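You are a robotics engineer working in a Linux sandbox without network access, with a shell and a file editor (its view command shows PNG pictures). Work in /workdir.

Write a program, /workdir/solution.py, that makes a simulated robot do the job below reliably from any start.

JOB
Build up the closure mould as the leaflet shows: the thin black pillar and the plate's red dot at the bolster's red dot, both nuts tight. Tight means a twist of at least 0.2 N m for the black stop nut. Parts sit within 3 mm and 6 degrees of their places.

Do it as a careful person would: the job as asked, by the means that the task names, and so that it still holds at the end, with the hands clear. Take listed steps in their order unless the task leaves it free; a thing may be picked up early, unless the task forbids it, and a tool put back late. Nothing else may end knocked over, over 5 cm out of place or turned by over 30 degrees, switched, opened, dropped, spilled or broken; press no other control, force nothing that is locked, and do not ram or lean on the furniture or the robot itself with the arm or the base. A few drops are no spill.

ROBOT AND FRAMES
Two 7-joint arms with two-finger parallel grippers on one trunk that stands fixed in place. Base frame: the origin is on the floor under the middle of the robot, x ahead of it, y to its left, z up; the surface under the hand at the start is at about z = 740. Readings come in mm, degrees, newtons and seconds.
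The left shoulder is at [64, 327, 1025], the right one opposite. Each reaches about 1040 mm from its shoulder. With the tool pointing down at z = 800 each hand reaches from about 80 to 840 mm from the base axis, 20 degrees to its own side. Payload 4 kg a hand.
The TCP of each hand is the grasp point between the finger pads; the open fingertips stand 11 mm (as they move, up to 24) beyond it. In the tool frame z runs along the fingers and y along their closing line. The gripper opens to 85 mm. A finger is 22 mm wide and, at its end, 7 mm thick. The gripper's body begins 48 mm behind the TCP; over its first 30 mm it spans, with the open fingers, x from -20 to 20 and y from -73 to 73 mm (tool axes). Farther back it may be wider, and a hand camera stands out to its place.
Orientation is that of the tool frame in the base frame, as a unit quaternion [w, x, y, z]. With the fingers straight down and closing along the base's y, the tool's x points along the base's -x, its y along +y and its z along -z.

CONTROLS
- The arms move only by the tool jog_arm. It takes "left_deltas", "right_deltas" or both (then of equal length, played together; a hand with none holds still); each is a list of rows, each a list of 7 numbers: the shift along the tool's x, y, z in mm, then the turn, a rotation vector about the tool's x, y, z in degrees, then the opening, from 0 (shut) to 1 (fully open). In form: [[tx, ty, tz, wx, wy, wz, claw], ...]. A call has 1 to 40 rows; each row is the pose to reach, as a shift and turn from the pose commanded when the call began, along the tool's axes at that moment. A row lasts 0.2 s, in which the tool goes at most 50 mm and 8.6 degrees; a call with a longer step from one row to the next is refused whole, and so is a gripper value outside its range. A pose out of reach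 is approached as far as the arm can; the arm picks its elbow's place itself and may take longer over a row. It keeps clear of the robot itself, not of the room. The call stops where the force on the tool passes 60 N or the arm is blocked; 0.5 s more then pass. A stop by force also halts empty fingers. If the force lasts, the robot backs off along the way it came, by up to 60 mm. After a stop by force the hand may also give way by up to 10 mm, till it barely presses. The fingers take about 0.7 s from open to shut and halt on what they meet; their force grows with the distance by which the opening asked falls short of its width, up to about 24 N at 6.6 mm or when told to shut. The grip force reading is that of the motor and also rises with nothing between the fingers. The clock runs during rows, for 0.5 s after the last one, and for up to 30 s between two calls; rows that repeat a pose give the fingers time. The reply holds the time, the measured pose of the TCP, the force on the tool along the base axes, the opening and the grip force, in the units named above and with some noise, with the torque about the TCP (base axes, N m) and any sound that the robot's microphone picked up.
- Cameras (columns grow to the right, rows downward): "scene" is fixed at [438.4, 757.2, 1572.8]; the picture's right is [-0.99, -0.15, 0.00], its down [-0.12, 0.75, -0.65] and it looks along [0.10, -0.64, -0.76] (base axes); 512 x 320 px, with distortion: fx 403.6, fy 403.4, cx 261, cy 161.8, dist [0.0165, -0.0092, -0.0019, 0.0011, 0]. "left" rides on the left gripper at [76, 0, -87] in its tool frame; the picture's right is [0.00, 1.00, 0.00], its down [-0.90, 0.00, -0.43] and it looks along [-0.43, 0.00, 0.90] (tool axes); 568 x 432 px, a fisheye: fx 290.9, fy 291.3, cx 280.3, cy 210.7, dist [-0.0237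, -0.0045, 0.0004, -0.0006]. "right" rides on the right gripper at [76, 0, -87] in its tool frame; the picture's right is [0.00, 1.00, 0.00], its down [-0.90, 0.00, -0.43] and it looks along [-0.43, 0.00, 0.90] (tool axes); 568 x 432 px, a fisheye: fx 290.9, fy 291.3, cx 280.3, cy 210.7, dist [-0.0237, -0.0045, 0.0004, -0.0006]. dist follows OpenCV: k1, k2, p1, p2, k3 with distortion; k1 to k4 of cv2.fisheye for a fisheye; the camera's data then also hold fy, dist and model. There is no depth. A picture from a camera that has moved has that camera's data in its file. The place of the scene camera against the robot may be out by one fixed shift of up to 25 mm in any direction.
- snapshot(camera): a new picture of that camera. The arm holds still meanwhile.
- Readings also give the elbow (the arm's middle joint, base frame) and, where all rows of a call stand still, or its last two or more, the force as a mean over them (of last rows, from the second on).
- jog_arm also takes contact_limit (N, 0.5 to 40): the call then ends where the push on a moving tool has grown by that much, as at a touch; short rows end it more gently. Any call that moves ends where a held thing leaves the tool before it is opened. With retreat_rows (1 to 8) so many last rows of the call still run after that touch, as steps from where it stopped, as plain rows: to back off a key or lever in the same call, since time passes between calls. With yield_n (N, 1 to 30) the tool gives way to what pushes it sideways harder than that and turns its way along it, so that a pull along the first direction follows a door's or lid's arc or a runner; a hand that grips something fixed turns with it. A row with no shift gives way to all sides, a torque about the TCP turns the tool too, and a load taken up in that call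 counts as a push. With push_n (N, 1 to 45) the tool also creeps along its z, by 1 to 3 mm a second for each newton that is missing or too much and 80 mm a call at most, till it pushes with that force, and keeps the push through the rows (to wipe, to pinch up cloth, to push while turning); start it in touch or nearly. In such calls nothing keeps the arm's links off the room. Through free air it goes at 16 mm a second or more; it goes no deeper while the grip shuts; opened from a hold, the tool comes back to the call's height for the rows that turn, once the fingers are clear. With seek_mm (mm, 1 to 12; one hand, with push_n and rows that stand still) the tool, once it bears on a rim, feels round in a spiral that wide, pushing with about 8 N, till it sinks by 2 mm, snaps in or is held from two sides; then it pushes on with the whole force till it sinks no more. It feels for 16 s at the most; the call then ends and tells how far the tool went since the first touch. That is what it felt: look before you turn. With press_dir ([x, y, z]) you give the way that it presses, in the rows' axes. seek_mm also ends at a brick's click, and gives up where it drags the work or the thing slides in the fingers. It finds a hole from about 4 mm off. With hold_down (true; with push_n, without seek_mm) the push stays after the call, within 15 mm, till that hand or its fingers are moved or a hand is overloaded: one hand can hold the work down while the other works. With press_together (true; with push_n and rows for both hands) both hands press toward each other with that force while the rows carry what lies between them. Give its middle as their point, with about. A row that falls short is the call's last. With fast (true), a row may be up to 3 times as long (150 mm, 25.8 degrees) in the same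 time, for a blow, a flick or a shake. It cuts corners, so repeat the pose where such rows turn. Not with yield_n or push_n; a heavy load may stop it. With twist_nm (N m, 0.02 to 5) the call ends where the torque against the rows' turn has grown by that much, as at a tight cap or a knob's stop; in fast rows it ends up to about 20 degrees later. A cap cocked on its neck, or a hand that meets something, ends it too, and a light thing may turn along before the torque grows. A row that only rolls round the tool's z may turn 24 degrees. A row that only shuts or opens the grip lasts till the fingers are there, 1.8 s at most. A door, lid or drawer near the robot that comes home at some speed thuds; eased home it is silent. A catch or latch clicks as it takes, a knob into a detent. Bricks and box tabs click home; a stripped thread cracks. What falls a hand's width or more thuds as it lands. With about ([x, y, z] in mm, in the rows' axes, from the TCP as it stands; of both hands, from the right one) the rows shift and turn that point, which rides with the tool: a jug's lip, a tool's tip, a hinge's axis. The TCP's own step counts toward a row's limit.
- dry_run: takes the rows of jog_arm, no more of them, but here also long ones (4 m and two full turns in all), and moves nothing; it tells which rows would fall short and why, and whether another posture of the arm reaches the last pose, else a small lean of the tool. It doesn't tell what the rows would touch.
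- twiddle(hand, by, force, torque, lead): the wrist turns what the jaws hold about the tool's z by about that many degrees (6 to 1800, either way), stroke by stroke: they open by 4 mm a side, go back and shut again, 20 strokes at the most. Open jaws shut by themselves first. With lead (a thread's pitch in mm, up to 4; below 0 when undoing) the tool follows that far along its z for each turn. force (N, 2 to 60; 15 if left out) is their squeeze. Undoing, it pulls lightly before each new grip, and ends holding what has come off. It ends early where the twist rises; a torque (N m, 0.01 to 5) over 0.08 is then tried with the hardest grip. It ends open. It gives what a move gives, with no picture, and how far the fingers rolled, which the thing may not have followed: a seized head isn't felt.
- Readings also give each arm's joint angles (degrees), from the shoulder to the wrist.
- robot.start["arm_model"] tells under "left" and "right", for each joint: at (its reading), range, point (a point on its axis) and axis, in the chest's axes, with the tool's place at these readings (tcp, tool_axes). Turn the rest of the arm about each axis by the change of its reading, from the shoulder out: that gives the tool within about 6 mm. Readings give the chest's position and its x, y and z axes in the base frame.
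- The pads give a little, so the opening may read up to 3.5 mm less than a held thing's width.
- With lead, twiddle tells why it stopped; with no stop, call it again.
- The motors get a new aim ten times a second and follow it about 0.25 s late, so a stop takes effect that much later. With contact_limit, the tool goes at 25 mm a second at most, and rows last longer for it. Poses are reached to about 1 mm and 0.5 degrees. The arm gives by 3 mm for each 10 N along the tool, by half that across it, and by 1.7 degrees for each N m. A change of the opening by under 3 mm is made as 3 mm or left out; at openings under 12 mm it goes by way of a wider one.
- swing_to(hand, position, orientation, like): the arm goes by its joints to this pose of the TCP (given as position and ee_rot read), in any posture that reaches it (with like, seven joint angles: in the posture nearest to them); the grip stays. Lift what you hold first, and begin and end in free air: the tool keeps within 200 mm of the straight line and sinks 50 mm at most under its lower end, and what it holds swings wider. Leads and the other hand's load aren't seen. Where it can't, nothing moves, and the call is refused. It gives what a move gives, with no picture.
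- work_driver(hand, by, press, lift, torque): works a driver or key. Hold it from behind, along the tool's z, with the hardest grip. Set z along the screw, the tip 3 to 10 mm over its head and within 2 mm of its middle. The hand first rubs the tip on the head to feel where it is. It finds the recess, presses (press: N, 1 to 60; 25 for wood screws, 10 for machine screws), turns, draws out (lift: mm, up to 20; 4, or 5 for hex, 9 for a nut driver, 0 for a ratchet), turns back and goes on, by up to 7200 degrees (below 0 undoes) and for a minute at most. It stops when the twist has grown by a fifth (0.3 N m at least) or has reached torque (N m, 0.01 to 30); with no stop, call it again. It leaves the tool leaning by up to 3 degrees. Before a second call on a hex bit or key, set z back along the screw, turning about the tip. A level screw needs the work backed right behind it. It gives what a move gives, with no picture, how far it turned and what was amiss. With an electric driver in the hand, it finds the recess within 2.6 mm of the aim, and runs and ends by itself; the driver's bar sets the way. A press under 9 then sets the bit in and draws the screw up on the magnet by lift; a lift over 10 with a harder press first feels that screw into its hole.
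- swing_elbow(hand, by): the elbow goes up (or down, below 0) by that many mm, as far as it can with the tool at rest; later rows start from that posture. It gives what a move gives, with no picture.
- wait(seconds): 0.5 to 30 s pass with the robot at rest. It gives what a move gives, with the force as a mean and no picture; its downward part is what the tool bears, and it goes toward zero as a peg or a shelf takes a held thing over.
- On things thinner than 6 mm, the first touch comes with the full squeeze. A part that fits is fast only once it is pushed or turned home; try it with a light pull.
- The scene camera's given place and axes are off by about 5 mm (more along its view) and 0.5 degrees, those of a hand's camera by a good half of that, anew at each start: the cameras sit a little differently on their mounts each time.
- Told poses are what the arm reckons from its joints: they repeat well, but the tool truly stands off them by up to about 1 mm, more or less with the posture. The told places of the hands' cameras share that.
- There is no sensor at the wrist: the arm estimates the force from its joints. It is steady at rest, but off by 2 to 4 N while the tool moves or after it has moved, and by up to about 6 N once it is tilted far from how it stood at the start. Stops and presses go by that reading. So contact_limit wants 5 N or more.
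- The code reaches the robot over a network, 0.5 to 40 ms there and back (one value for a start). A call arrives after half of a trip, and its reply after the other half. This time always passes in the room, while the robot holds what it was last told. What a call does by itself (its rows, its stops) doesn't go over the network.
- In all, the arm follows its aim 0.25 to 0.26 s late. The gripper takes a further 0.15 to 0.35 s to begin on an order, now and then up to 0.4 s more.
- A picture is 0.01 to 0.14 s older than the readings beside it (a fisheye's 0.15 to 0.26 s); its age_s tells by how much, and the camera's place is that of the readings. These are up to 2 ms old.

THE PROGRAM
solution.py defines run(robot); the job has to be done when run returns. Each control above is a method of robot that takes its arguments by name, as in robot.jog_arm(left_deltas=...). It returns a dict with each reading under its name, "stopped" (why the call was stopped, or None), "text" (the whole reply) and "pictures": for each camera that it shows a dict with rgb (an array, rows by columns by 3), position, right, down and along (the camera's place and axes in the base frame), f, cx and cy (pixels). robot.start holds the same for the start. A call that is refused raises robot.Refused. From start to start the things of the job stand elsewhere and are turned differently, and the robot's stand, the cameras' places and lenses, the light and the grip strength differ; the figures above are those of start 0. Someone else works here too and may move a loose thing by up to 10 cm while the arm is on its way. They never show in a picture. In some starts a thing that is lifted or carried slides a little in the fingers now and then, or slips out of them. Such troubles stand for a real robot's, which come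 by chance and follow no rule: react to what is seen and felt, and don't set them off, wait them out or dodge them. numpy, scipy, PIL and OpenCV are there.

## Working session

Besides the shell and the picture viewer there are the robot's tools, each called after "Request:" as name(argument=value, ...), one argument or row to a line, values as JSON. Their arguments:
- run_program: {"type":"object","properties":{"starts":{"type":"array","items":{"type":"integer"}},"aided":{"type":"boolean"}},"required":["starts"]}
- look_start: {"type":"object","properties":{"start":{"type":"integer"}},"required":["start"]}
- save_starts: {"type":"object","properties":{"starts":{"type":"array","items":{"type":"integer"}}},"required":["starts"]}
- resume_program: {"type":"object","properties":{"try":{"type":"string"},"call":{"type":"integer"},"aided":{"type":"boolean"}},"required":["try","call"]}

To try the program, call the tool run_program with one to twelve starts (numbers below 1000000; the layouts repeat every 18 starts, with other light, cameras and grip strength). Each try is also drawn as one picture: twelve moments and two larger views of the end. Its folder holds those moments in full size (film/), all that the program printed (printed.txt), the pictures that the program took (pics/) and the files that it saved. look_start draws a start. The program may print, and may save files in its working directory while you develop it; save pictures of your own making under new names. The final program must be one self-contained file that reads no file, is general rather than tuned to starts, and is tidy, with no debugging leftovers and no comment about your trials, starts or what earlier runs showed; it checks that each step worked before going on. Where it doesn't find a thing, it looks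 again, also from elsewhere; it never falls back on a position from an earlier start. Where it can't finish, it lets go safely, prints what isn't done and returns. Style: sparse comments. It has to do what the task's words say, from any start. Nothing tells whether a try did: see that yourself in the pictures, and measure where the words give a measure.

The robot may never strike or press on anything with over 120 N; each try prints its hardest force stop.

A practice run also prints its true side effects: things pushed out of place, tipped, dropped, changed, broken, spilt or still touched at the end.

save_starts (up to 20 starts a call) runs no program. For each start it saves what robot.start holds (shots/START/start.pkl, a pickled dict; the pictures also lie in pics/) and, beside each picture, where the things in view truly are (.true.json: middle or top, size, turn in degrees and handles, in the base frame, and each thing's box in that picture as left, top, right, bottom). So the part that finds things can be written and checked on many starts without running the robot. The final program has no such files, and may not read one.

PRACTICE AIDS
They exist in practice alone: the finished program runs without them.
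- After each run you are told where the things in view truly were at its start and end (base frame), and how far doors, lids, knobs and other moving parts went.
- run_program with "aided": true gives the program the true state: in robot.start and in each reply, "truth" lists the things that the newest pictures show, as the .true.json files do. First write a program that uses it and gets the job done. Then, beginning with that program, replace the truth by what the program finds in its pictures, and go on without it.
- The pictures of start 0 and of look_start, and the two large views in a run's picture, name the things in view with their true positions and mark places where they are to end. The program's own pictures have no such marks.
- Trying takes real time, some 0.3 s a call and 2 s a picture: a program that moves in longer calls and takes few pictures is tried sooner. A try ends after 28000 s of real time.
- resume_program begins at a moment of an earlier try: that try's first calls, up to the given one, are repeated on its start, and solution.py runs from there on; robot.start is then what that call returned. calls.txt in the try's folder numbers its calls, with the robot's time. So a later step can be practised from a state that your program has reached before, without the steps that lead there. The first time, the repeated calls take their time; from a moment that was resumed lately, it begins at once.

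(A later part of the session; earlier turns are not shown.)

```bash
cd /workdir/dev; cat p3_arm.py; cat log.py; cat build.py
```

```text
# ---------------------------------------------------------------- the arms

def tip_length(width):
    """How far the fingertips stand beyond the TCP."""
    return np.sqrt(57.15 ** 2 - (width / 2 - 5.5) ** 2) - 32.8


@functools.lru_cache(maxsize=None)
def hand_balls(width):
    """The hand as balls (x, y, z, radius) in the tool frame."""
    w, t = width / 2, tip_length(width)
    elbow = (56 + 0.22 * w, -63 - 0.5 * w)
    bars = [((w + 3.5, t - 3.5), (w + 3.5, t - 35), 11, 3.5),
            ((w + 10.5, t - 9), (w + 10.5, t - 37), 10, 3.5),
            ((w + 7, t - 44), (w + 25, t - 49), 14, 7),
            ((w + 7, t - 48), (13, -75), 19.5, 7),
            ((w + 25, t - 49), elbow, 15, 7),
            ((0, -62), (14, -62), 20, 14),
            ((0, -85), (30, -80), 20, 14),
            ((0, -125), (0, -330), 0, 42)]
    balls = [(79, 0, -95, 22), (-48, 0, -90, 17), (-48, 0, -106, 17),
             (56, -26, -152, 24), (56, 0, -152, 24), (56, 26, -152, 24)]
    balls += [(x, y, t - 1, 1) for x in (-10, 10) for y in (w + 1, w + 6, -w - 1, -w - 6)]
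    for a, b, half, r in bars:
        for y, z in np.linspace(a, b, int(apart(a, b) / (1.6 * r)) + 2):
            for x in np.linspace(r - half, half - r, int(half / r) + 1) if half else [0]:
                balls += [(x, y, z, r), (x, -y, z, r)] if y else [(x, y, z, r)]
    return np.array(balls, float)


def carried(balls, p, R):
    return np.column_stack([p + balls[:, :3] @ R.T, balls[:, 3]])


class Arm:
    def __init__(self, robot, name):
        self.robot, self.name = robot, name
        self.side = 1 if name == 'left' else -1
        model, start = robot.start['arm_model'][name], robot.start
        points = np.array(model['point'])
        self.shoulder = np.array(start['chest position']) + at(points[0], points[1][2])
        self.upper = np.linalg.norm(points[3] - points[1])
        self.fore = np.linalg.norm(points[5] - points[3])
        self.hand = np.linalg.norm(np.array(model['tcp']) - points[5])
        self.swing_sign = np.sign(model['axis'][0][2])
        self.roll_sign = -np.sign(np.dot(model['axis'][6], model['tool_axes'][2]))
        self.mount = np.zeros(6)
        self.opening = 85.0
        self.held = None
        self.read(start)

    def read(self, reply):
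        self.p = np.array(reply[self.name + '_position'], float)
        self.R = Rotation.from_quat(np.roll(reply[self.name + '_ee_rot'], -1)).as_matrix()
        self.width = float(reply[self.name + '_width'])
        self.force = np.array(reply[self.name + '_ft_force'], float)
        self.joints = np.array(reply[self.name + '_joint angles'], float)
        self.stopped = reply['stopped']
        self.aim = self.p, self.R
        self.reply = reply  # dev
        return reply

    def load(self):
        """The held thing in the base frame."""
        return self.held.out_of(self.p, self.R)

    def body(self):
        """Hand and load as balls in the tool frame."""
        if self.held is None:
            return hand_balls(round(min(max(self.width, self.opening), 85)))
        pts = np.vstack(self.held.hulls())
        return np.vstack([hand_balls(round(self.width)), np.column_stack([pts, np.ones(len(pts))])])

    def snap(self):
        view = View(self.robot.snapshot(camera=self.name)['pictures'][self.name])
        view.cover(carried(hand_balls(round(min(self.width, 85))), self.p, self.R))
        view.arm = self
        dev_picture(self)  # dev
        return view.shifted(self.mount)

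    def bearing(self, p, R):
        return heading(p - self.hand * R[:, 2] - self.shoulder)

    def strain(self, p, R):
        """Zero for an easy pose, one at the limit of reach or of a joint."""
        line = p - self.hand * R[:, 2] - self.shoulder
        d = np.linalg.norm(line)
        reach = (d - (self.upper + self.fore - 60)) / 48
        if d > self.upper + self.fore - 2 or d < 280:
            return max(reach, 2.0)
        along = (d * d + self.upper ** 2 - self.fore ** 2) / (2 * d)
        line = line / d
        elbow = line * along + unit(UP - line * line[2]) * np.sqrt(self.upper ** 2 - along ** 2)
        out = unit(at(line, 0))
        slope = np.degrees(np.arcsin(elbow @ out / self.upper))
        fore = unit(line * d - elbow)
        bend = np.degrees(np.arccos(np.clip(fore @ R[:, 2], -1, 1)))
        hinge = unit(np.cross(fore, R[:, 2]))
        twist = np.degrees(np.arccos(np.clip(hinge @ [-out[1], out[0], 0], -1, 1)))
        roll = np.degrees(np.arccos(np.clip(-hinge @ R[:, 1], -1, 1)))
        return max(0.0, reach, (24 - slope) / 14, (40 - bend) / 20, (bend - 95) / 17, (twist - 60) / 45, (roll - 100) / 55)

    def jog(self, poses, **options):
        """Plays (position, axes) rows, given in the base frame."""
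        claw = float(np.clip(self.opening / 85, 0, 1))
        for first in range(0, len(poses), 40):
            chunk, (p, R) = poses[first:first + 40], self.aim
            rows = [[*map(float, R.T @ (q - p)), *map(float, turn_of(R.T @ S)), claw] for q, S in chunk]
            self.read(self.robot.jog_arm(**{self.name + '_deltas': rows}, **options))
            p, R = chunk[-1]
            dev_move(self, p, R, len(chunk), options)  # dev
            if self.stopped:
                return False
            if 'push_n' not in options and self.near(p, R, 2.5):
                # Rows count from the commanded pose, of which the reading is only a rough sign.
                self.aim = p + 0.3 * (self.p - p), turn(0.3 * turn_of(self.R @ R.T)) @ R
        return True

    def near(self, p, R, within):
        return np.linalg.norm(self.p - p) < within and np.linalg.norm(turn_of(self.R.T @ R)) < within * 0.7

    def rows(self, goals, step):
        """Straight rows through the goals, turning the way that keeps the last joint off its stops."""
        poses, (p, R) = [], self.aim
        az, tilt = split(R)
        roll = self.roll_sign * self.joints[6]
        roll += wrap(az - self.bearing(p, R) - roll)
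        for q, S in goals:
            new_az, new_tilt = split(S)
            new_roll = wrap(new_az - self.bearing(q, S))
            swing = wrap(self.bearing(q, S) - self.bearing(p, R)) + new_roll - roll
            if abs(wrap(swing)) < 20:
                new_roll, swing = new_roll + wrap(swing) - swing, wrap(swing)
            n = int(max(np.linalg.norm(q - p) / step, np.hypot(swing, np.linalg.norm(new_tilt - tilt)) / 7.5)) + 1
            for s in np.arange(1, n + 1) / n:
                poses.append((p + s * (q - p), rz(az + s * swing) @ turn(tilt + s * (new_tilt - tilt)) @ FLIP))
            p, R, az, tilt, roll = q, S, new_az, new_tilt, new_roll
        return poses

    def go(self, *goals, step=20.0, rest=1, **options):
        poses = self.rows(goals, step)
        return self.jog(poses + poses[-1:] * rest, **options)

    def settle(self, p, R, step=10.0):
        for _ in range(3):
            if not self.go((p, R), step=step) or self.near(p, R, 1.0):
                break

    def grip(self, opening):
        self.opening = opening
        self.jog([self.aim] * 2)

    def rise(self, by, **options):
        return self.go((self.aim[0] + by * UP, self.aim[1]), **options)

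    def unfold(self, p, R):
        """Goes to a pose in the plain elbow-up posture."""
        like = [float(self.swing_sign * self.bearing(p, R)), 30.0, 0.0, 80.0, 0.0, 60.0, 0.0]
        quat = np.roll(Rotation.from_matrix(R).as_quat(), 1)
        try:
            self.read(self.robot.swing_to(hand=self.name, position=p.tolist(), orientation=quat.tolist(), like=like))
        except self.robot.Refused:
            log('swing refused')
            self.go((p, R), step=40.0)


np.set_printoptions(suppress=True, linewidth=200)
DEV = SimpleNamespace(calls=0, time=0.0, truth=None, last=None)


def log(*a):
    with open('log.txt', 'a') as f:
        print(f'[{DEV.calls} {DEV.time:.0f}s]', *[np.round(x, 2) if isinstance(x, (np.ndarray, float, np.floating)) else x for x in a], file=f)


class Counted:
    def __init__(self, robot):
        self.r, self.start, self.Refused = robot, robot.start, robot.Refused

    def __getattr__(self, name):
        def call(**kw):
            DEV.calls += 1
            reply = getattr(self.r, name)(**kw)
            DEV.time = reply.get('time_s', DEV.time)
            DEV.truth = reply.get('truth') or DEV.truth
            DEV.last = reply
            text = reply.get('text', '')
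            if name not in ('jog_arm', 'snapshot', 'swing_to') or 'sound' in text or 'heard' in text:
                log('  text', name, ' | '.join(l for l in text.split('\n') if not l.startswith(('left_', 'right_', 'chest', 'time_s')))[:600])
            return reply
        return call


def dev_move(arm, p, R, n, options):
    log('    mv', arm.name[0], n, options or '', 'to', np.round(p, 1), 'err', np.round(arm.p - p, 1), np.round(turn_of(arm.R @ R.T), 1), 'F', np.round(arm.force, 1),
        'w', arm.width, 'q', np.round(arm.joints).astype(int), arm.stopped or '')


def dev_picture(arm):
    import pickle
    with open('pictures.pkl', 'ab') as f:
        pickle.dump((DEV.calls, arm.name, arm.p, arm.R, arm.width, arm.mount, arm.held and (arm.held.kind, arm.held.p, arm.held.R), DEV.truth), f)


def dev_note(tag, *things):
    import pickle
    with open('notes.pkl', 'ab') as f:
        pickle.dump((DEV.calls, tag, [(t.kind, t.p, t.R) for t in things]), f)


def dev_true(thing):
    names = {'core': 'mould core', 'pillar': 'guide pillar', 'thin pillar': 'thin black pillar', 'spring': 'die spring', 'ring': 'stripper ring'}
    T = DEV.truth['things'] if isinstance(DEV.truth, dict) and 'things' in DEV.truth else DEV.truth or []
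    c = [np.array(t['centre']) for t in T if isinstance(t, dict) and t.get('name') == names.get(thing.kind)]
    return np.round(thing.middle - min(c, key=lambda x: np.linalg.norm(x - thing.middle)), 1) if c else ''
import re, sys
final = 'final' in sys.argv
parts = ['p1_geom', 'p2_things', 'p3_arm', 'p4_job'] + ([] if final else ['log'])
s = ''.join(open(f'/workdir/dev/{p}.py').read() for p in parts)
if final:
    s = ''.join(l for l in s.splitlines(True) if not re.match(r'\s*(log|dev_note)\(', l) and not l.rstrip().endswith('# dev'))
for extra in sys.argv[1:]:
    if extra.endswith('.py'): s += '\n\n' + open(extra).read()
open('/workdir/solution.py', 'w').write(s)
compile(s, 'solution.py', 'exec')
print(len(s.splitlines()), 'lines')
```

```bash
cd /workdir/dev; cat p4_job.py | head -270
```

```text
# ---------------------------------------------------------------- planning

# Width between the pads, height of the fingertips, depth of the hold behind them, highest hold.
GRIPS = {'core': (22, 44, 12, 62), 'pillar': (16, 58, 11, 75), 'thin pillar': (14, 58, 11, 75),
         'spring': (26, 7, 8, 17), 'plate': (19, 17, 10, 31), 'ring': (35, 7.5, 4, 14), 'nut': (28, 20, 4, 25)}
SYMMETRY = {'core': 90, 'plate': 360}
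# How far the hand may lean against the part's axis.
STEEP = [0, 12, -12, 24, -24]
SLANTED = [36, -36, 45, -45, 54, -54]
CROSSWISE = [90, -90, 78, -78, 66, -66]

# The leaflet's order: part, place on the bolster, height over its deck, length of the way in.
STEPS = ([('core', xy, -16, 16) for xy in POCKETS]
         + [('pillar', xy, -25.5, 26) for xy in BORES[1:]] + [('thin pillar', BORES[0], -25.5, 26)]
         + [('spring', xy, 0, 58) for xy in BORES] + [('plate', (0, 0), 25, 33)]
         + [('ring', xy, 23, 33) for xy in POCKETS] + [('nut', xy, 29, 14) for xy in STUDS])
PUSH = {'core': 18, 'pillar': 14, 'thin pillar': 14, 'spring': 9, 'plate': 14, 'ring': 9, 'nut': 6}


class Astray(Exception):
    """A part is not where it was thought to be."""


class Dropped(Exception):
    """The load of this arm has left its fingers."""


class Stuck(Exception):
    """The job cannot go on."""


def hand_for(held, goal):
    """The tool pose that brings a held thing to goal."""
    R = goal.R @ held.R.T
    return goal.p - R @ held.p, R


def gaps(balls, things):
    found = [(balls[:, 2] - balls[:, 3]).min() - TABLE]
    for thing in things:
        near = balls[np.linalg.norm(balls[:, :3] - thing.middle, axis=1) - balls[:, 3] < thing.size + 30]
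        if len(near):
            found.append((thing.distance(near[:, :3]) - near[:, 3]).min())
    return np.array(found)


def pose_cost(arm, p, R, opening, things, headroom):
    if R[2, 2] > -0.48 or abs(R[2, 1]) > 0.1:
        return np.inf
    strain = max(arm.strain(p, R), arm.strain(p + headroom * UP, R))
    if strain > 1:
        return np.inf
    room = gaps(carried(hand_balls(opening), p, R), things)
    if room.min() < 0.5:
        return np.inf
    roll = wrap(split(R)[0] - arm.bearing(p, R))
    return strain ** 2 + 2 * (np.maximum(1 - room / 10, 0) ** 2).sum() + 4 * (1 + R[2, 2]) + (roll / 200) ** 2


def grasp(part, spin, lean):
    width, tip, hold, highest = GRIPS[part.kind]
    R = part.R @ tool(spin, lean)
    height = tip + hold * np.cos(np.radians(lean)) + 11 * abs(np.sin(np.radians(lean)))
    end = part.place([0, 0, min(height, highest)]) + hold * R[:, 2]
    end[2] = max(end[2], TABLE + 2.5 + 11 * abs(R[2, 0]))
    return end - tip_length(width) * R[:, 2], R


def plan(arms, part, goal, things, leans):
    """The easiest way for one arm to take part to goal in one grasp, or None."""
    width, period = GRIPS[part.kind][0], SYMMETRY.get(part.kind, 15)
    headroom = 45 if part.kind == 'nut' else 100
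    best = None
    for lean in leans:
        if best and part.upright and best.cost < abs(lean) / 12:
            break
        for arm in arms:
            picks = {}
            for spin in range(0, 360, 15):
                p, R = grasp(part, spin, lean)
                cost = pose_cost(arm, p, R, width + 12, things, 90) + part.upright * abs(lean) / 24
                if cost < picks.get(spin % period, [np.inf])[0]:
                    picks[spin % period] = cost, part.into(p, R)
            for first, held in picks.values():
                for spin in range(0, 360, period):
                    end = goal.moved(goal.p, goal.R @ rz(spin))
                    cost = first + pose_cost(arm, *hand_for(held, end), width + 8, things, headroom)
                    if cost < (best.cost if best else np.inf):
                        best = SimpleNamespace(cost=cost, arm=arm, part=part, held=held, goal=end, final=False)
    return best


# ---------------------------------------------------------------- the job

class Job:
    def __init__(self, robot):
        self.arms = [Arm(robot, 'left'), Arm(robot, 'right')]
        self.facing, self.bench = find_bench([View(pic) for pic in robot.start['pictures'].values()])
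        self.mould = self.leaflet = self.rack = self.busy = self.taken = None
        self.loose = []
        self.steps = list(STEPS)

    def things(self, but=None):
        fixed = [t for t in (self.leaflet, self.rack) if t] + (self.mould.pieces() if self.mould else [])
        return [t for t in fixed + self.loose if t is not but]

    # ------------------------------------------------------------ getting about

    def parking(self, arm):
        az = arm.side * 55 + 0.5 * self.facing
        return at(arm.shoulder, 1080) + 430 * rz(az)[:, 0], tool(az)

    def route(self, arm, p, R):
        """Rows up, across and down that keep hand and load clear of everything."""
        body, things = arm.body(), self.things()
        step = 40.0 if arm.held is None else 30.0
        best = None
        for rise, bulge in sorted(itertools.product((0, 25, 50, 80, 120, 170, 240), (0, -70, 70, -150, 150)),
                                  key=lambda c: c[0] + abs(c[1])):
            z = min(arm.p[2], p[2]) + rise
            legs = [(at(arm.p, max(z, arm.p[2])), arm.R), (at(p, max(z, p[2])), R)]
            climb = len(arm.rows(legs[:1], step)) - 1
            if bulge:
                across = arm.rows(legs, step)[climb:]
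                q, S = across[len(across) // 2]
                legs.insert(1, (q + bulge * unit(at(q - arm.shoulder, 0)), S))
            across = arm.rows(legs, step)[climb:]
            strain = max(arm.strain(q, S) for q, S in across)
            room = min(gaps(carried(body, q, S), things).min() for q, S in across)
            fault = max(strain - 1.05, 0) + max(22 - room, 0) / 8
            if best is None or fault < best[0] - 0.02:
                best = fault, legs, (rise, bulge, strain, room)
            if fault == 0:
                break
        log('  route', np.array(best[2]))
        rows = arm.rows(best[1] + [(p, R)], step)
        return rows + rows[-1:] * 2

    def travel(self, arm, p, R):
        if self.busy not in (None, arm):
            self.travel(self.busy, *self.parking(self.busy))
        self.busy = arm
        for _ in range(3):
            arm.jog(self.route(arm, p, R))
            self.check_grip(arm)
            if np.linalg.norm(arm.p - p) < 8 and np.linalg.norm(turn_of(arm.R.T @ R)) < 4:
                return
            log('  off the route', arm.stopped)
            arm.go((at(arm.p, max(arm.p[2], 1080)), arm.R))
            arm.unfold(*self.parking(arm))
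        raise Stuck('the %s arm does not get to its place' % arm.name)

    # ------------------------------------------------------------ looking

    def look_down_on(self, spot):
        options = []
        for arm, lean, aside in itertools.product(self.arms, (25, 12, 0), (0, 40, -40, 80, -80)):
            R, out = tool(self.facing + aside, lean), unit(at(spot - arm.shoulder, 0))
            for shift in (0, -40, 40, -80, 80, -130, 130, -200, -300):
                p = at(spot, 1120) + shift * out - R @ CAMERA_AT
                if arm.strain(p, R) < 0.75:
                    cost = abs(shift) / 50 - lean / 30 + abs(aside) / 100 + apart(spot, arm.shoulder) / 150
                    options.append((cost, arm, p, R))
                    break
        return min(options, key=lambda o: o[0])[1:]

    def sweep(self, offset):
        near, _, right, left = self.bench
        sides = np.linspace(max(right + 150, -520), min(left - 150, 520), 5) + offset
        spots = [(near + 40 + offset, y) for y in sides] + [(near + 290 + offset, y) for y in sides[::-1]]
        poses = [self.look_down_on(rz(self.facing) @ [x, y, 0]) for x, y in spots]
        views = []
        for arm in self.arms:
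            mine = [(p, R) for owner, p, R in poses if owner is arm]
            while mine:
                mine.sort(key=lambda pose: apart(pose[0], arm.p))
                arm.opening = 85.0
                self.travel(arm, *mine.pop(0))
                views.append(arm.snap())
        return views

    def find(self, views, look, known, count=1, least=0.5):
        area = self.bench + [8, -8, 8, -8]
        area[1] = min(area[1], area[0] + 600)
        return search(views, look, area, self.facing, known, count, least)

    def refine(self, thing, views, others, slack=4.0):
        spin = {'plate': 2, 'rack': 2, 'bolster': 2, 'core': 6}.get(thing.kind, 0 if thing.upright else 6)
        lean = 0.5 * ('pillar' in thing.kind)
        return fit(thing, views, [slack, slack, 0.3, lean, lean, spin], others=others)[0]

    def get_bearings(self):
        """Finds bench, bolster and leaflet and calibrates the cameras; returns the pictures of the bench."""
        views = []
        for offset in (0, 70):
            views += self.sweep(offset)
            self.facing, self.bench = find_bench(views)
            found = self.find(views, 'bolster', [], least=0.6)
            if found:
                break
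        else:
            raise Stuck('cannot find the bolster')
        self.mould = Mould(found[0])
        self.leaflet = next(iter(self.find(views, 'leaflet', self.things(), least=0.7)), None)
        for arm in sorted(self.arms, key=lambda a: a is not self.busy):
            self.mould = self.calibrate(arm, self.mould) or self.mould
        views = [view.shifted(view.arm.mount) for view in views]
        if self.leaflet:
            self.leaflet = fit(self.leaflet, views, [8, 8, 0, 0.5, 0.5, 2])[0]
            log('leaflet', self.leaflet.p, self.leaflet.yaw, self.leaflet.share)
        return views

    def take_stock(self, views):
        """Finds the loose parts on the bench."""
        self.loose, self.rack = [], None
        wanted = collections.Counter(step[0] for step in self.steps)
        if wanted['plate']:
            self.loose += [self.refine(t, views, []) for t in self.find(views, 'plate', self.things(), least=0.6)]
        for rack in self.find(views, 'rack', self.things(), least=0.55):
            self.rack = self.refine(rack, views, [])
            self.loose += self.racked(views, wanted)
        for kind in ('spring', 'ring', 'core', 'nut'):
            look, known = 'lying nut' if kind == 'nut' else kind, self.things()
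            found = [self.refine(t, self.nearest(views, t), known)
                     for t in self.find(views, look, known, wanted[kind] + 4, 0.4)]
            found = [t for t in found if min(other.distance(t.middle) for other in known) > 10]
            found.sort(key=lambda t: -t.score - 0.7 * t.share)
            log('  found', kind, *['%.2f/%.2f(%.0f,%.0f)' % (t.score, t.share, *t.middle[:2]) for t in found])
            self.loose += [t for t in found[:wanted[kind]] if t.share > 0.2]
        dev_note('stock', *self.things())

    @staticmethod
    def nearest(views, thing, count=2):
        showing = [v for v in views if v.sample(v.open, thing.middle[None, None])[0, 0] > 0.5]
        return sorted(showing or views, key=lambda v: apart(v.p, thing.middle))[:count]

    def racked(self, views, wanted):
        found = []
        for x in SLOTS:
            pillar = Thing('pillar', self.rack.place([x, 0, 6]))
            pts = pillar.place([[[0, 0, z] for z in range(45, 84, 4)]])
            dark = np.mean([v.sample(v.maps['dark'], pts).mean() for v in self.nearest(views, pillar, 3)])
            found.append((dark, pillar))
        found.sort(key=lambda f: -f[0])
        log('  rack', np.array([f[0] for f in found]))
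        pillars = [Thing('thin pillar', t.p) if dark > 0.25 else t for dark, t in found]
        pillars = [self.refine(t, self.nearest(views, t, 3), [self.rack], 1.5) for t in pillars]
        log('  pillars', np.array([t.share for t in pillars]))
        return [t for t in pillars if wanted[t.kind] and t.share > 0.3]

    def survey(self, views=None):
        """Takes stock, with more pictures if parts for the present step are missing."""
        kind = self.steps[0][0]
        views = views or self.sweep(0)
        for offset in (70, -50, None):
            self.take_stock(views)
            count = sum(t.kind == kind for t in self.loose)
            if count >= sum(step[0] == kind for step in self.steps) or offset is None:
                break
            views += self.sweep(offset)
        if not count:
            raise Stuck('cannot find a ' + kind)

    def calibrate(self, arm, thing):
        """Finds the camera's place on the hand from views of one thing with the hand rolled."""
        centre = thing.place([0, 0, thing.solids[0].z1])
        for lean in (0, 10, 20, 30):
            R = tool(heading(centre - arm.shoulder), lean)
```

```bash
cd /workdir/dev; cat p4_job.py | tail -n +271; cat dv.py util.py t7.py
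```

```text
            p = centre - (130 + lean) * R[:, 2]
            poses = [(p, R @ rz(roll)) for roll in (-95, 0, 95)]
            if all(arm.strain(q, S) < 0.9 and gaps(carried(hand_balls(85), q, S), self.things()).min() > 20
                   for q, S in poses):
                break
        else:
            return None
        arm.opening, arm.mount, views = 85.0, np.zeros(6), []
        for pose in poses:
            self.travel(arm, *pose)
            views.append(arm.snap())
        for slack in (5, 2):
            thing, arm.mount = fit(thing, views, [slack, slack, 0.2, 0, 0, slack / 2], mount_slack=[2, 2, 2, 0.4, 0.4, 0.4])
        log('calibrated', arm.name, arm.mount, thing.p, thing.yaw, thing.share)
        return thing

    # ------------------------------------------------------------ choosing the next move

    def free_spots(self, part):
        near, _, right, left = self.bench
        pts = grid(near + 60, near + 330, right + 90, left - 90, TABLE, 15).reshape(-1, 3) @ rz(self.facing).T
        room = np.min([t.distance(pts) for t in self.things(part)], 0) - part.size
        cost = np.linalg.norm(pts - self.mould.p, axis=1) + 0.3 * np.linalg.norm(pts - part.p, axis=1)
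        spots = []
        for k in np.argsort(cost - 4 * np.minimum(room, 70)):
            if room[k] > 18 and len(spots) < 24 and all(apart(pts[k], s) > 60 for s in spots):
                spots.append(pts[k, :2])
        return spots

    def detour(self, part, goal, leans):
        """A first move to a place on the bench from which the part can be stood up and built in."""
        things, spots = self.things(part), self.free_spots(part)
        stands = [pose_on_table(part.kind, *xy, goal.yaw) for xy in spots]
        stands = [(s, then.cost) for s in stands if (then := plan(self.arms, s, goal, things, leans))][:10]

        def stand_up(thing, places):
            moves = [(m.cost + rest, m) for s, rest in places if (m := plan(self.arms, thing, s, things, STEEP + SLANTED))]
            return min(moves, key=lambda m: m[0], default=(np.inf, None))

        cost, move = stand_up(part, stands)
        if part.upright or cost < 6:
            return move
        for xy, yaw in itertools.product(spots, range(0, 360, 30)):
            lying = pose_on_table(part.kind, *xy, yaw, lying=True)
            if stand_up(lying, sorted(stands, key=lambda s: apart(s[0].p, xy))[:2])[0] < min(cost - 0.5, 6):
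                if first := plan(self.arms, part, lying, things, CROSSWISE):
                    return first
        return move

    def choose(self, kind, goal):
        """The next move toward getting a part of this kind to goal."""
        parts = sorted((t for t in self.loose if t.kind == kind), key=lambda t: (not t.upright, apart(t.p, goal.p)))
        for leans in [[0]] if kind == 'nut' else [STEEP, STEEP + SLANTED]:
            moves = [m for part in parts if (m := plan(self.arms, part, goal, self.things(part), leans))]
            if moves:
                move = min(moves, key=lambda m: m.cost + 0.3 * (m.arm is not self.busy))
                move.final = True
                return move
            for part in parts:
                if move := self.detour(part, goal, leans):
                    return move
        raise Astray('no %s can be taken to its place' % kind)

    # ------------------------------------------------------------ handling

    def check_grip(self, arm):
        if arm.held and arm.width < GRIPS[arm.held.kind][0] - 6:
            raise Dropped(arm)

    def locate(self, part, view):
        """The part as a close view shows it, at its place or moved from there."""
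        others = self.things(part)
        seen = self.refine(part, [view], others, 3.0)
        log('  seen', part.kind, seen.middle - part.middle, seen.share, 'true err', dev_true(seen))
        if seen.share > 0.4:
            return seen
        look = part.kind if part.upright else 'lying ' + part.kind
        x, y, _ = part.middle
        for found in search([view], look, (x - 130, x + 130, y - 130, y + 130), 0, others, 2) if look in LOOKS else []:
            seen = self.refine(found, [view], others, 2.0)
            log('  searched', part.kind, seen.middle - part.middle, seen.score, seen.share)
            if seen.share > 0.35:
                return seen
        raise Astray('the %s is not where it was' % part.kind)

    def pick(self, move):
        """Looks at the part from close by and lifts it; False if it has to be planned anew."""
        arm, part = move.arm, move.part
        width = GRIPS[part.kind][0]
        p, R = hand_for(move.held, part)
        above = at(p, np.vstack(part.hulls())[:, 2].max() + 75)
        while gaps(carried(hand_balls(width + 30), above, R), self.things()).min() < 22:
            above[2] += 5
        arm.opening = width + 30
        self.travel(arm, above, R)
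        seen = self.locate(part, arm.snap())
        dev_note('seen', seen)
        self.loose[self.loose.index(part)] = seen
        if apart(seen.middle, part.middle) > 12 or np.linalg.norm(turn_of(part.R.T @ seen.R)) > 15:
            return False
        if seen.upright:
            seen = seen.moved(seen.middle - seen.height / 2 * UP, rz(seen.yaw))
        p, R = hand_for(move.held, seen)
        arm.opening = width + 12
        arm.settle(at(p, above[2] - 30), R)
        if not arm.go((p, R), step=5.0, contact_limit=9):
            arm.go((above, R))
            raise Astray('something is in the way of the fingers')
        arm.grip(0.0)
        if abs(arm.width - width + 1) > 3.5:
            arm.grip(width + 12)
            arm.go((above, R))
            raise Astray('the fingers did not close on the %s' % part.kind)
        self.loose = [t for t in self.loose if apart(t.middle, seen.middle) > 5]
        held = seen.into(arm.p, arm.R)
        arm.held = held.moved(held.p * [1, 0, 1], held.R)
        self.taken = seen
        arm.rise(50, step=10.0, rest=0)
        self.check_grip(arm)
        return True

    def inspect_load(self, arm, view):
        """Measures how the part sits in the fingers."""
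        load, half = arm.load(), arm.width / 2 + 7.5
        tip = tip_length(arm.width)
        fingers = [Thing('finger', [0, y, tip - 60]).out_of(arm.p, arm.R) for y in (-half, half)]
        axes = np.column_stack([unit(np.cross(arm.R[:, 1], load.R[:, 2])), arm.R[:, 1], load.R[:, 2]])
        pivot = arm.p + (tip - GRIPS[load.kind][2]) * arm.R[:, 2], axes
        spin = 1.5 * (load.kind in SYMMETRY)
        seen = fit(load, [view], [1.0, 0.4, 1.0, 0.3, 1.0, spin], pivot, fingers, masked=False)[0]
        log('  in hand', load.kind, (seen.middle - load.middle) @ axes, turn_of(seen.R @ load.R.T) @ axes, seen.share, 'true err', dev_true(seen))
        dev_note('hand', load, seen)
        if seen.share > 0.3:
            arm.held = seen.into(arm.p, arm.R)

    def release(self, arm, rise):
        part, arm.held = arm.load(), None
        arm.grip(GRIPS[part.kind][0] + 8)
        arm.rise(rise, step=15.0, rest=2)
        return part

    def set_down(self, arm, goal):
        p, R = hand_for(arm.held, goal)
        self.travel(arm, p + 45 * UP, R)
        self.inspect_load(arm, arm.snap())
        p, R = hand_for(arm.held, goal)
        arm.go((p + 8 * UP, R), step=12.0)
        arm.go((p - 3 * UP, R), step=1.2, contact_limit=5)
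        self.check_grip(arm)
        part = self.release(arm, 55)
        self.loose.append(goal.moved(at(part.p, goal.p[2]), goal.R))

    def feel_in(self, arm, goal):
        """Lowers the part to goal, working it in if it catches; True once it is home."""
        p, R = hand_for(arm.held, goal)
        push = PUSH[goal.kind]
        for manner in ('straight', 'wiggle', 'seek'):
            here, down = arm.aim[0], (-UP @ arm.aim[1]).tolist()
            if manner == 'wiggle':
                twisted = [hand_for(arm.held, goal.moved(at(goal.p, arm.load().p[2]) + rz(60 * k) @ [0.8, 0, 0],
                                                         rz(2 * np.sin(1.4 * k) * (goal.kind != 'plate')) @ goal.R)) for k in range(10)]
                arm.jog(twisted + [(at(p, here[2]), R)], push_n=push, press_dir=down)
            elif manner == 'seek':
                arm.jog([arm.aim] * 3, push_n=push, seek_mm=4, press_dir=down)
            self.check_grip(arm)
            if arm.load().p[2] > goal.p[2] + 2.5:
                arm.go((at(p if manner != 'seek' else arm.p, p[2] - 6), R), step=3.0, contact_limit=push)
                self.check_grip(arm)
            log('  short by', manner, arm.load().p[2] - goal.p[2])
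            if arm.load().p[2] < goal.p[2] + 2.5:
                return True
        return False

    def insert(self, arm, goal, entry):
        place = goal.into(self.mould.p, self.mould.R)
        for _ in range(2):
            p, R = hand_for(arm.held, goal)
            self.travel(arm, p + (entry + 24) * UP, R)
            view = arm.snap()
            self.inspect_load(arm, view)
            mould = fit(self.mould, [view], [1, 1, 0.5, 0, 0, 0.3], others=[arm.load()])[0]
            log('  mould', mould.p - self.mould.p, mould.yaw - self.mould.yaw, mould.share)
            dev_note('mould', mould)
            goal = place.out_of(mould.p, mould.R)
            p, R = hand_for(arm.held, goal)
            arm.settle(p + (entry + 5) * UP, R)
            if goal.kind == 'nut':
                arm.go((p - 3 * UP, R), step=2.0, contact_limit=6)
                log('  short by', arm.load().p[2] - goal.p[2])
                arm.snap()
                for _ in range(6):
                    arm.read(arm.robot.twiddle(hand=arm.name, by=540, force=15, torque=0.35, lead=1.25))
                    log('  twiddled', arm.p, arm.width, arm.stopped, arm.joints)
                    arm.snap()
                    if arm.stopped:
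                        break
                break
            if self.feel_in(arm, goal):
                break
            arm.go((at(arm.p, p[2] + entry + 24), arm.R), step=10.0)
        self.release(arm, entry + 45)
        view = arm.snap()
        seen = fit(goal, [view], [1, 1, 3, 1, 1, 2 * (goal.kind in SYMMETRY)], others=mould.pieces())[0]
        log('  placed', goal.kind, seen.p - goal.p, turn_of(seen.R @ goal.R.T), seen.share, 'true err', dev_true(goal))
        dev_note('placed', goal, seen)
        self.mould.built.append(place)
        return True

    def step(self, kind, xy, z, entry):
        for _ in range(10):
            goal = Thing(kind, [*xy, DECK + z]).out_of(self.mould.p, self.mould.R)
            try:
                move = self.choose(kind, goal)
                log('MOVE', kind, move.arm.name, move.part.middle, 'to', move.goal.p, 'cost', move.cost, 'final', move.final, 'pick', *split(hand_for(move.held, move.part)[1]), 'put', *split(hand_for(move.held, move.goal)[1]))
                if not self.pick(move):
                    continue
                if not move.final:
                    self.set_down(move.arm, move.goal)
                elif self.insert(move.arm, move.goal, entry):
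                    return
            except Dropped as mishap:
                arm = mishap.args[0]
                print('A %s slipped out of the fingers.' % kind)
                log('DROPPED', kind, arm.load().p - self.taken.p)
                arm.held = None
                arm.rise(50, step=12.0)
                self.loose.append(self.taken)
            except Astray as trouble:
                print('Looking again: %s.' % trouble)
                log('ASTRAY', trouble)
                self.survey()
        raise Stuck('a %s does not go into its place' % kind)

    def work(self):
        for arm in self.arms:
            arm.unfold(*self.parking(arm))
        self.survey(self.get_bearings())
        while self.steps:
            self.step(*self.steps[0])
            self.steps.pop(0)
        self.travel(self.busy, *self.parking(self.busy))


def run(robot):
    robot = Counted(robot)  # dev
    job = Job(robot)
    try:
        job.work()
    except Stuck as reason:
        print('Not done: %s.' % reason)
from util import *
import time, os
for _f in ('p1_geom','p2_things','p3_arm','p4_job','log'): exec(compile(open(f'/workdir/dev/{_f}.py').read(),_f,'exec'))
np.set_printoptions(suppress=True,precision=2,linewidth=200)
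VERBOSE=True
def log(*a):
    if VERBOSE: print(*[np.round(x, 2) if isinstance(x, (np.ndarray, float, np.floating)) else x for x in a])
def dev_note(*a): pass
def truth(s):
    T={}
    for c in ['scene','left','right']:
        for t in json.load(open(f'/workdir/shots/{s%18}/pics/000_{c}.true.json'))['things']: T[tuple(t['centre'])]=t
    return list(T.values())
CAMR=np.array([[0,1,0],[-.9026,0,-.4305],[-.4305,0,.9026]]).T
def load(f,width=None):
    v=View(dict(json.load(open(f[:-4]+'.json')),rgb=cv2.imread(f)[...,::-1])); v.name=f
    v.toolR=v.R@CAMR.T; v.tcp=v.p-v.toolR@CAMERA_AT
    if width is not None: v.cover(carried(hand_balls(round(min(width,85))),v.tcp,v.toolR))
    return v
def rundir(r): return glob.glob(f'/workdir/runs/{r}*')[0]
def files(r): return [f for f in sorted(glob.glob(f'{rundir(r)}/pics/*.png')) if 'scene' not in f and '/000_' not in f]
def unpickle(f):
    out=[]
    with open(f,'rb') as h:
        while True:
            try: out.append(pickle.load(h))
            except EOFError: return out
class Run:
    def __init__(s,r):
        s.d=rundir(r); s.pics={p[0]:p for p in unpickle(s.d+'/pictures.pkl')}
        s.notes=[(c,tag,[Thing(*t) for t in ts]) for c,tag,ts in unpickle(s.d+'/notes.pkl')] if os.path.exists(s.d+'/notes.pkl') else []
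        s.files=dict(zip(s.pics,sorted(files(r),key=lambda f:int(os.path.basename(f).split('_')[0]))[-len(s.pics):])); assert len(s.files)==len(s.pics)
    def view(s,c):
        _,name,p,R,w,m,held,T=s.pics[c]
        v=load(s.files[c],w).shifted(m); v.tcp,v.toolR,v.width,v.arm=p,R,w,name; v.held=held and Thing(*held); v.truth=T
        return v
class Fake:
    Refused=RuntimeError
    def __init__(s,k): s.start=pickle.load(open(f'/workdir/shots/{k%18}/start.pkl','rb'))
def draw(v,things,k=3,crop=None,others=(),g=1):
    im=cv2.resize(gam(v.rgb[...,::-1],g),None,fx=k,fy=k,interpolation=cv2.INTER_CUBIC)
    for t,col in zip(things,[(0,0,255),(0,255,255),(255,0,255)]*20):
        P,_=t.edges(v.p,others)
        for q in v.project(P): cv2.circle(im,(int(round((q[0]+.5)*k-.5)),int(round((q[1]+.5)*k-.5))),1 if k>2.5 else 0,col,-1)
    if crop:
        c=(v.project(things[0].middle)*k).astype(int); h=int(crop*k)
        im=cv2.copyMakeBorder(im,h,h,h,h,0); c=np.clip(c,0,[im.shape[1]-2*h,im.shape[0]-2*h]); im=im[c[1]:c[1]+2*h,c[0]:c[0]+2*h].copy()
    return im
import sys, glob, json, pickle
sys.path.insert(0, '/workdir/dev')
import numpy as np, cv2
def pic(run, n):
    d = glob.glob(f'/workdir/runs/{run}*')[0]
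    f = glob.glob(f'{d}/pics/{n}*.png')[0]
    p = json.load(open(f[:-4] + '.json'))
    p['rgb'] = cv2.imread(f)[..., ::-1].copy()
    return p
def plane(cam, o, ex, ey, xr, yr, k=4, grid=10):
    xs = np.arange(xr[0], xr[1], 1 / k); ys = np.arange(yr[1], yr[0], -1 / k)
    X, Y = np.meshgrid(xs, ys)
    P = np.array(o, float) + X[..., None] * np.array(ex, float) + Y[..., None] * np.array(ey, float)
    uv = cam.project(P).astype(np.float32)
    im = cv2.remap(cam.rgb, uv[..., 0], uv[..., 1], cv2.INTER_CUBIC)[..., ::-1].copy()
    if grid:
        for x in range(int(np.ceil(xr[0] / grid)) * grid, int(xr[1]), grid):
            for y in range(int(np.ceil(yr[0] / grid)) * grid, int(yr[1]), grid):
                c = (int(round((x - xr[0]) * k)), int(round((yr[1] - y) * k)))
                big = x % (5 * grid) == 0 and y % (5 * grid) == 0
                cv2.circle(im, c, 2 if big else 1, (0, 0, 255) if big else (0, 255, 255), -1)
    return im
def show(ims, cols=2, name='a'):
    H = max(i.shape[0] for i in ims); W = max(i.shape[1] for i in ims)
    ims = [cv2.copyMakeBorder(i, 0, H - i.shape[0], 0, W - i.shape[1], 0) for i in ims]
    while len(ims) % cols: ims.append(ims[0] * 0)
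    cv2.imwrite(f'/workdir/v/{name}.png', np.vstack([np.hstack(ims[i:i + cols]) for i in range(0, len(ims), cols)]))
def gam(im, g=0.6):
    return (255 * (im / 255.0) ** g).astype(np.uint8)
from dv import *
import sys
for s in map(int,sys.argv[1:]):
    W=pickle.load(open(f'world{s}.pkl','rb')); j=Job(Fake(s)); j.facing,j.bench=W.pop()
    for t in [Thing(*w) for w in W]:
        if t.kind=='bolster': j.mould=Mould(t)
        elif t.kind in('rack','leaflet'): setattr(j,t.kind,t)
        else: j.loose.append(t)
    out=[];T0=time.time()
    for kind,xy,z,entry in j.steps:
        for _ in range(4):
            goal=Thing(kind,[*xy,DECK+z]).out_of(j.mould.p,j.mould.R)
            try: m=j.choose(kind,goal)
            except Astray as e: out.append('STUCK '+kind); break
            j.busy=m.arm
            R=hand_for(m.held,m.part)[1]; S=hand_for(m.held,m.goal)[1]
            out.append(f"{kind[:2]}{m.arm.name[0].upper()}{m.cost:.1f}"+(f"/{-split(R)[1][1]:.0f},{-split(S)[1][1]:.0f}" if min(-R[2,2],-S[2,2])<.999 else '')+('' if m.final else '>'))
            j.loose.remove(m.part)
            if m.final: j.mould.built.append(m.goal.into(j.mould.p,j.mould.R)); break
            j.loose.append(m.goal)
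    print(s,*out,round(time.time()-T0))
```

```bash
cd /workdir; ls; ls tries 2>/dev/null; ls tries/* 2>/dev/null | head -60; ls shots | head -30
```

```text
dev
pics
runs
shots
solution.py
start0
v
0
1
10
11
12
13
14
15
16
17
2
3
4
5
6
7
8
9
```

```bash
cd /workdir; ls runs; ls runs/008_start3* | head -30; ls v; cat shots/0/pics/000_scene.true.json | head -c 3500
```

```text
002_start5
003_start5
004_start5
005_start0
005_start2
005_start3
005_start9
006_start0
006_start11
006_start16
006_start2
006_start3
006_start9
007_start5
008_start2
008_start3
008_start5
calls.txt
film
film.png
log.txt
notes.pkl
pics
pictures.pkl
printed.txt
solution.py
a.png
b.png
h0.png
s0.png
scenes0.png
scenes1.png
{"time_s": 0.0, "things": [{"name": "thin black pillar", "centre": [724.0, 302.0, 787.0], "size": [14.0, 14.0, 83.0], "yaw": -77.0, "tilt": 0, "foot_top_z": [746.0, 829.0], "box": [159, 207, 170, 226]}, {"name": "die spring", "centre": [546.0, -18.0, 752.0], "size": [26.0, 26.0, 25.0], "yaw": -125.0, "tilt": 0, "foot_top_z": [740.0, 765.0], "box": [260, 131, 269, 142]}, {"name": "guide pillar", "centre": [736.0, 252.0, 787.0], "size": [16.0, 16.0, 83.0], "yaw": -77.0, "tilt": 0, "foot_top_z": [746.0, 829.0], "box": [160, 187, 173, 208]}, {"name": "die spring", "centre": [680.0, -108.0, 752.0], "size": [26.0, 26.0, 25.0], "yaw": -93.0, "tilt": 0, "foot_top_z": [740.0, 765.0], "box": [220, 105, 229, 116]}, {"name": "guide pillar", "centre": [700.0, 404.0, 787.0], "size": [16.0, 16.0, 83.0], "yaw": -77.0, "tilt": 0, "foot_top_z": [746.0, 829.0], "box": [154, 248, 167, 270]}, {"name": "die spring", "centre": [541.0, -183.0, 752.0], "size": [26.0, 26.0, 25.0], "yaw": -7.0, "tilt": 0, "foot_top_z": [740.0, 765.0], "box": [270, 93, 279, 104]}, {"name": "guide pillar", "centre": [712.0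, 353.0, 787.0], "size": [16.0, 16.0, 83.0], "yaw": -77.0, "tilt": 0, "foot_top_z": [746.0, 829.0], "box": [156, 226, 169, 248]}, {"name": "die spring", "centre": [502.0, -135.0, 752.0], "size": [26.0, 26.0, 25.0], "yaw": 88.0, "tilt": 0, "foot_top_z": [740.0, 765.0], "box": [281, 105, 290, 116]}, {"name": "mould core", "centre": [517.0, 424.0, 776.0], "size": [28.0, 28.0, 72.0], "yaw": -164.0, "tilt": 0, "foot_top_z": [740.0, 812.0], "box": [241, 273, 255, 300]}, {"name": "stripper ring", "centre": [470.0, -53.0, 748.0], "size": [35.0, 35.0, 16.0], "yaw": -132.0, "tilt": 0, "foot_top_z": [740.0, 756.0], "box": [287, 126, 299, 137]}, {"name": "mould core", "centre": [493.0, 120.0, 776.0], "size": [28.0, 28.0, 72.0], "yaw": 88.0, "tilt": 0, "foot_top_z": [740.0, 812.0], "box": [271, 159, 284, 185]}, {"name": "stripper ring", "centre": [583.0, -104.0, 748.0], "size": [35.0, 35.0, 16.0], "yaw": 17.0, "tilt": 0, "foot_top_z": [740.0, 756.0], "box": [250, 109, 263, 121]}, {"name": "mould core", "centre": [631.0, 244.0, 776.0], "size": [28.0, 28.0, 72.0], "yaw": -170.0, "tilt": 0, "foot_top_z": [740.0, 812.0], "box": [206, 194, 220, 219]}, {"name": "stripper ring", "centre": [606.0, -168.0, 748.0], "size": [35.0, 35.0, 16.0], "yaw": -112.0, "tilt": 0, "foot_top_z": [740.0, 756.0], "box": [246, 95, 258, 105]}, {"name": "mould core", "centre": [730.0, 37.0, 776.0], "size": [28.0, 28.0, 72.0], "yaw": -62.0, "tilt": 0, "foot_top_z": [740.0, 812.0], "box": [188, 126, 200, 151]}, {"name": "stripper ring", "centre": [603.0, -359.0, 748.0], "size": [35.0, 35.0, 16.0], "yaw": 4.0, "tilt": 0, "foot_top_z": [740.0, 756.0], "box": [258, 59, 268, 68]}]}
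```

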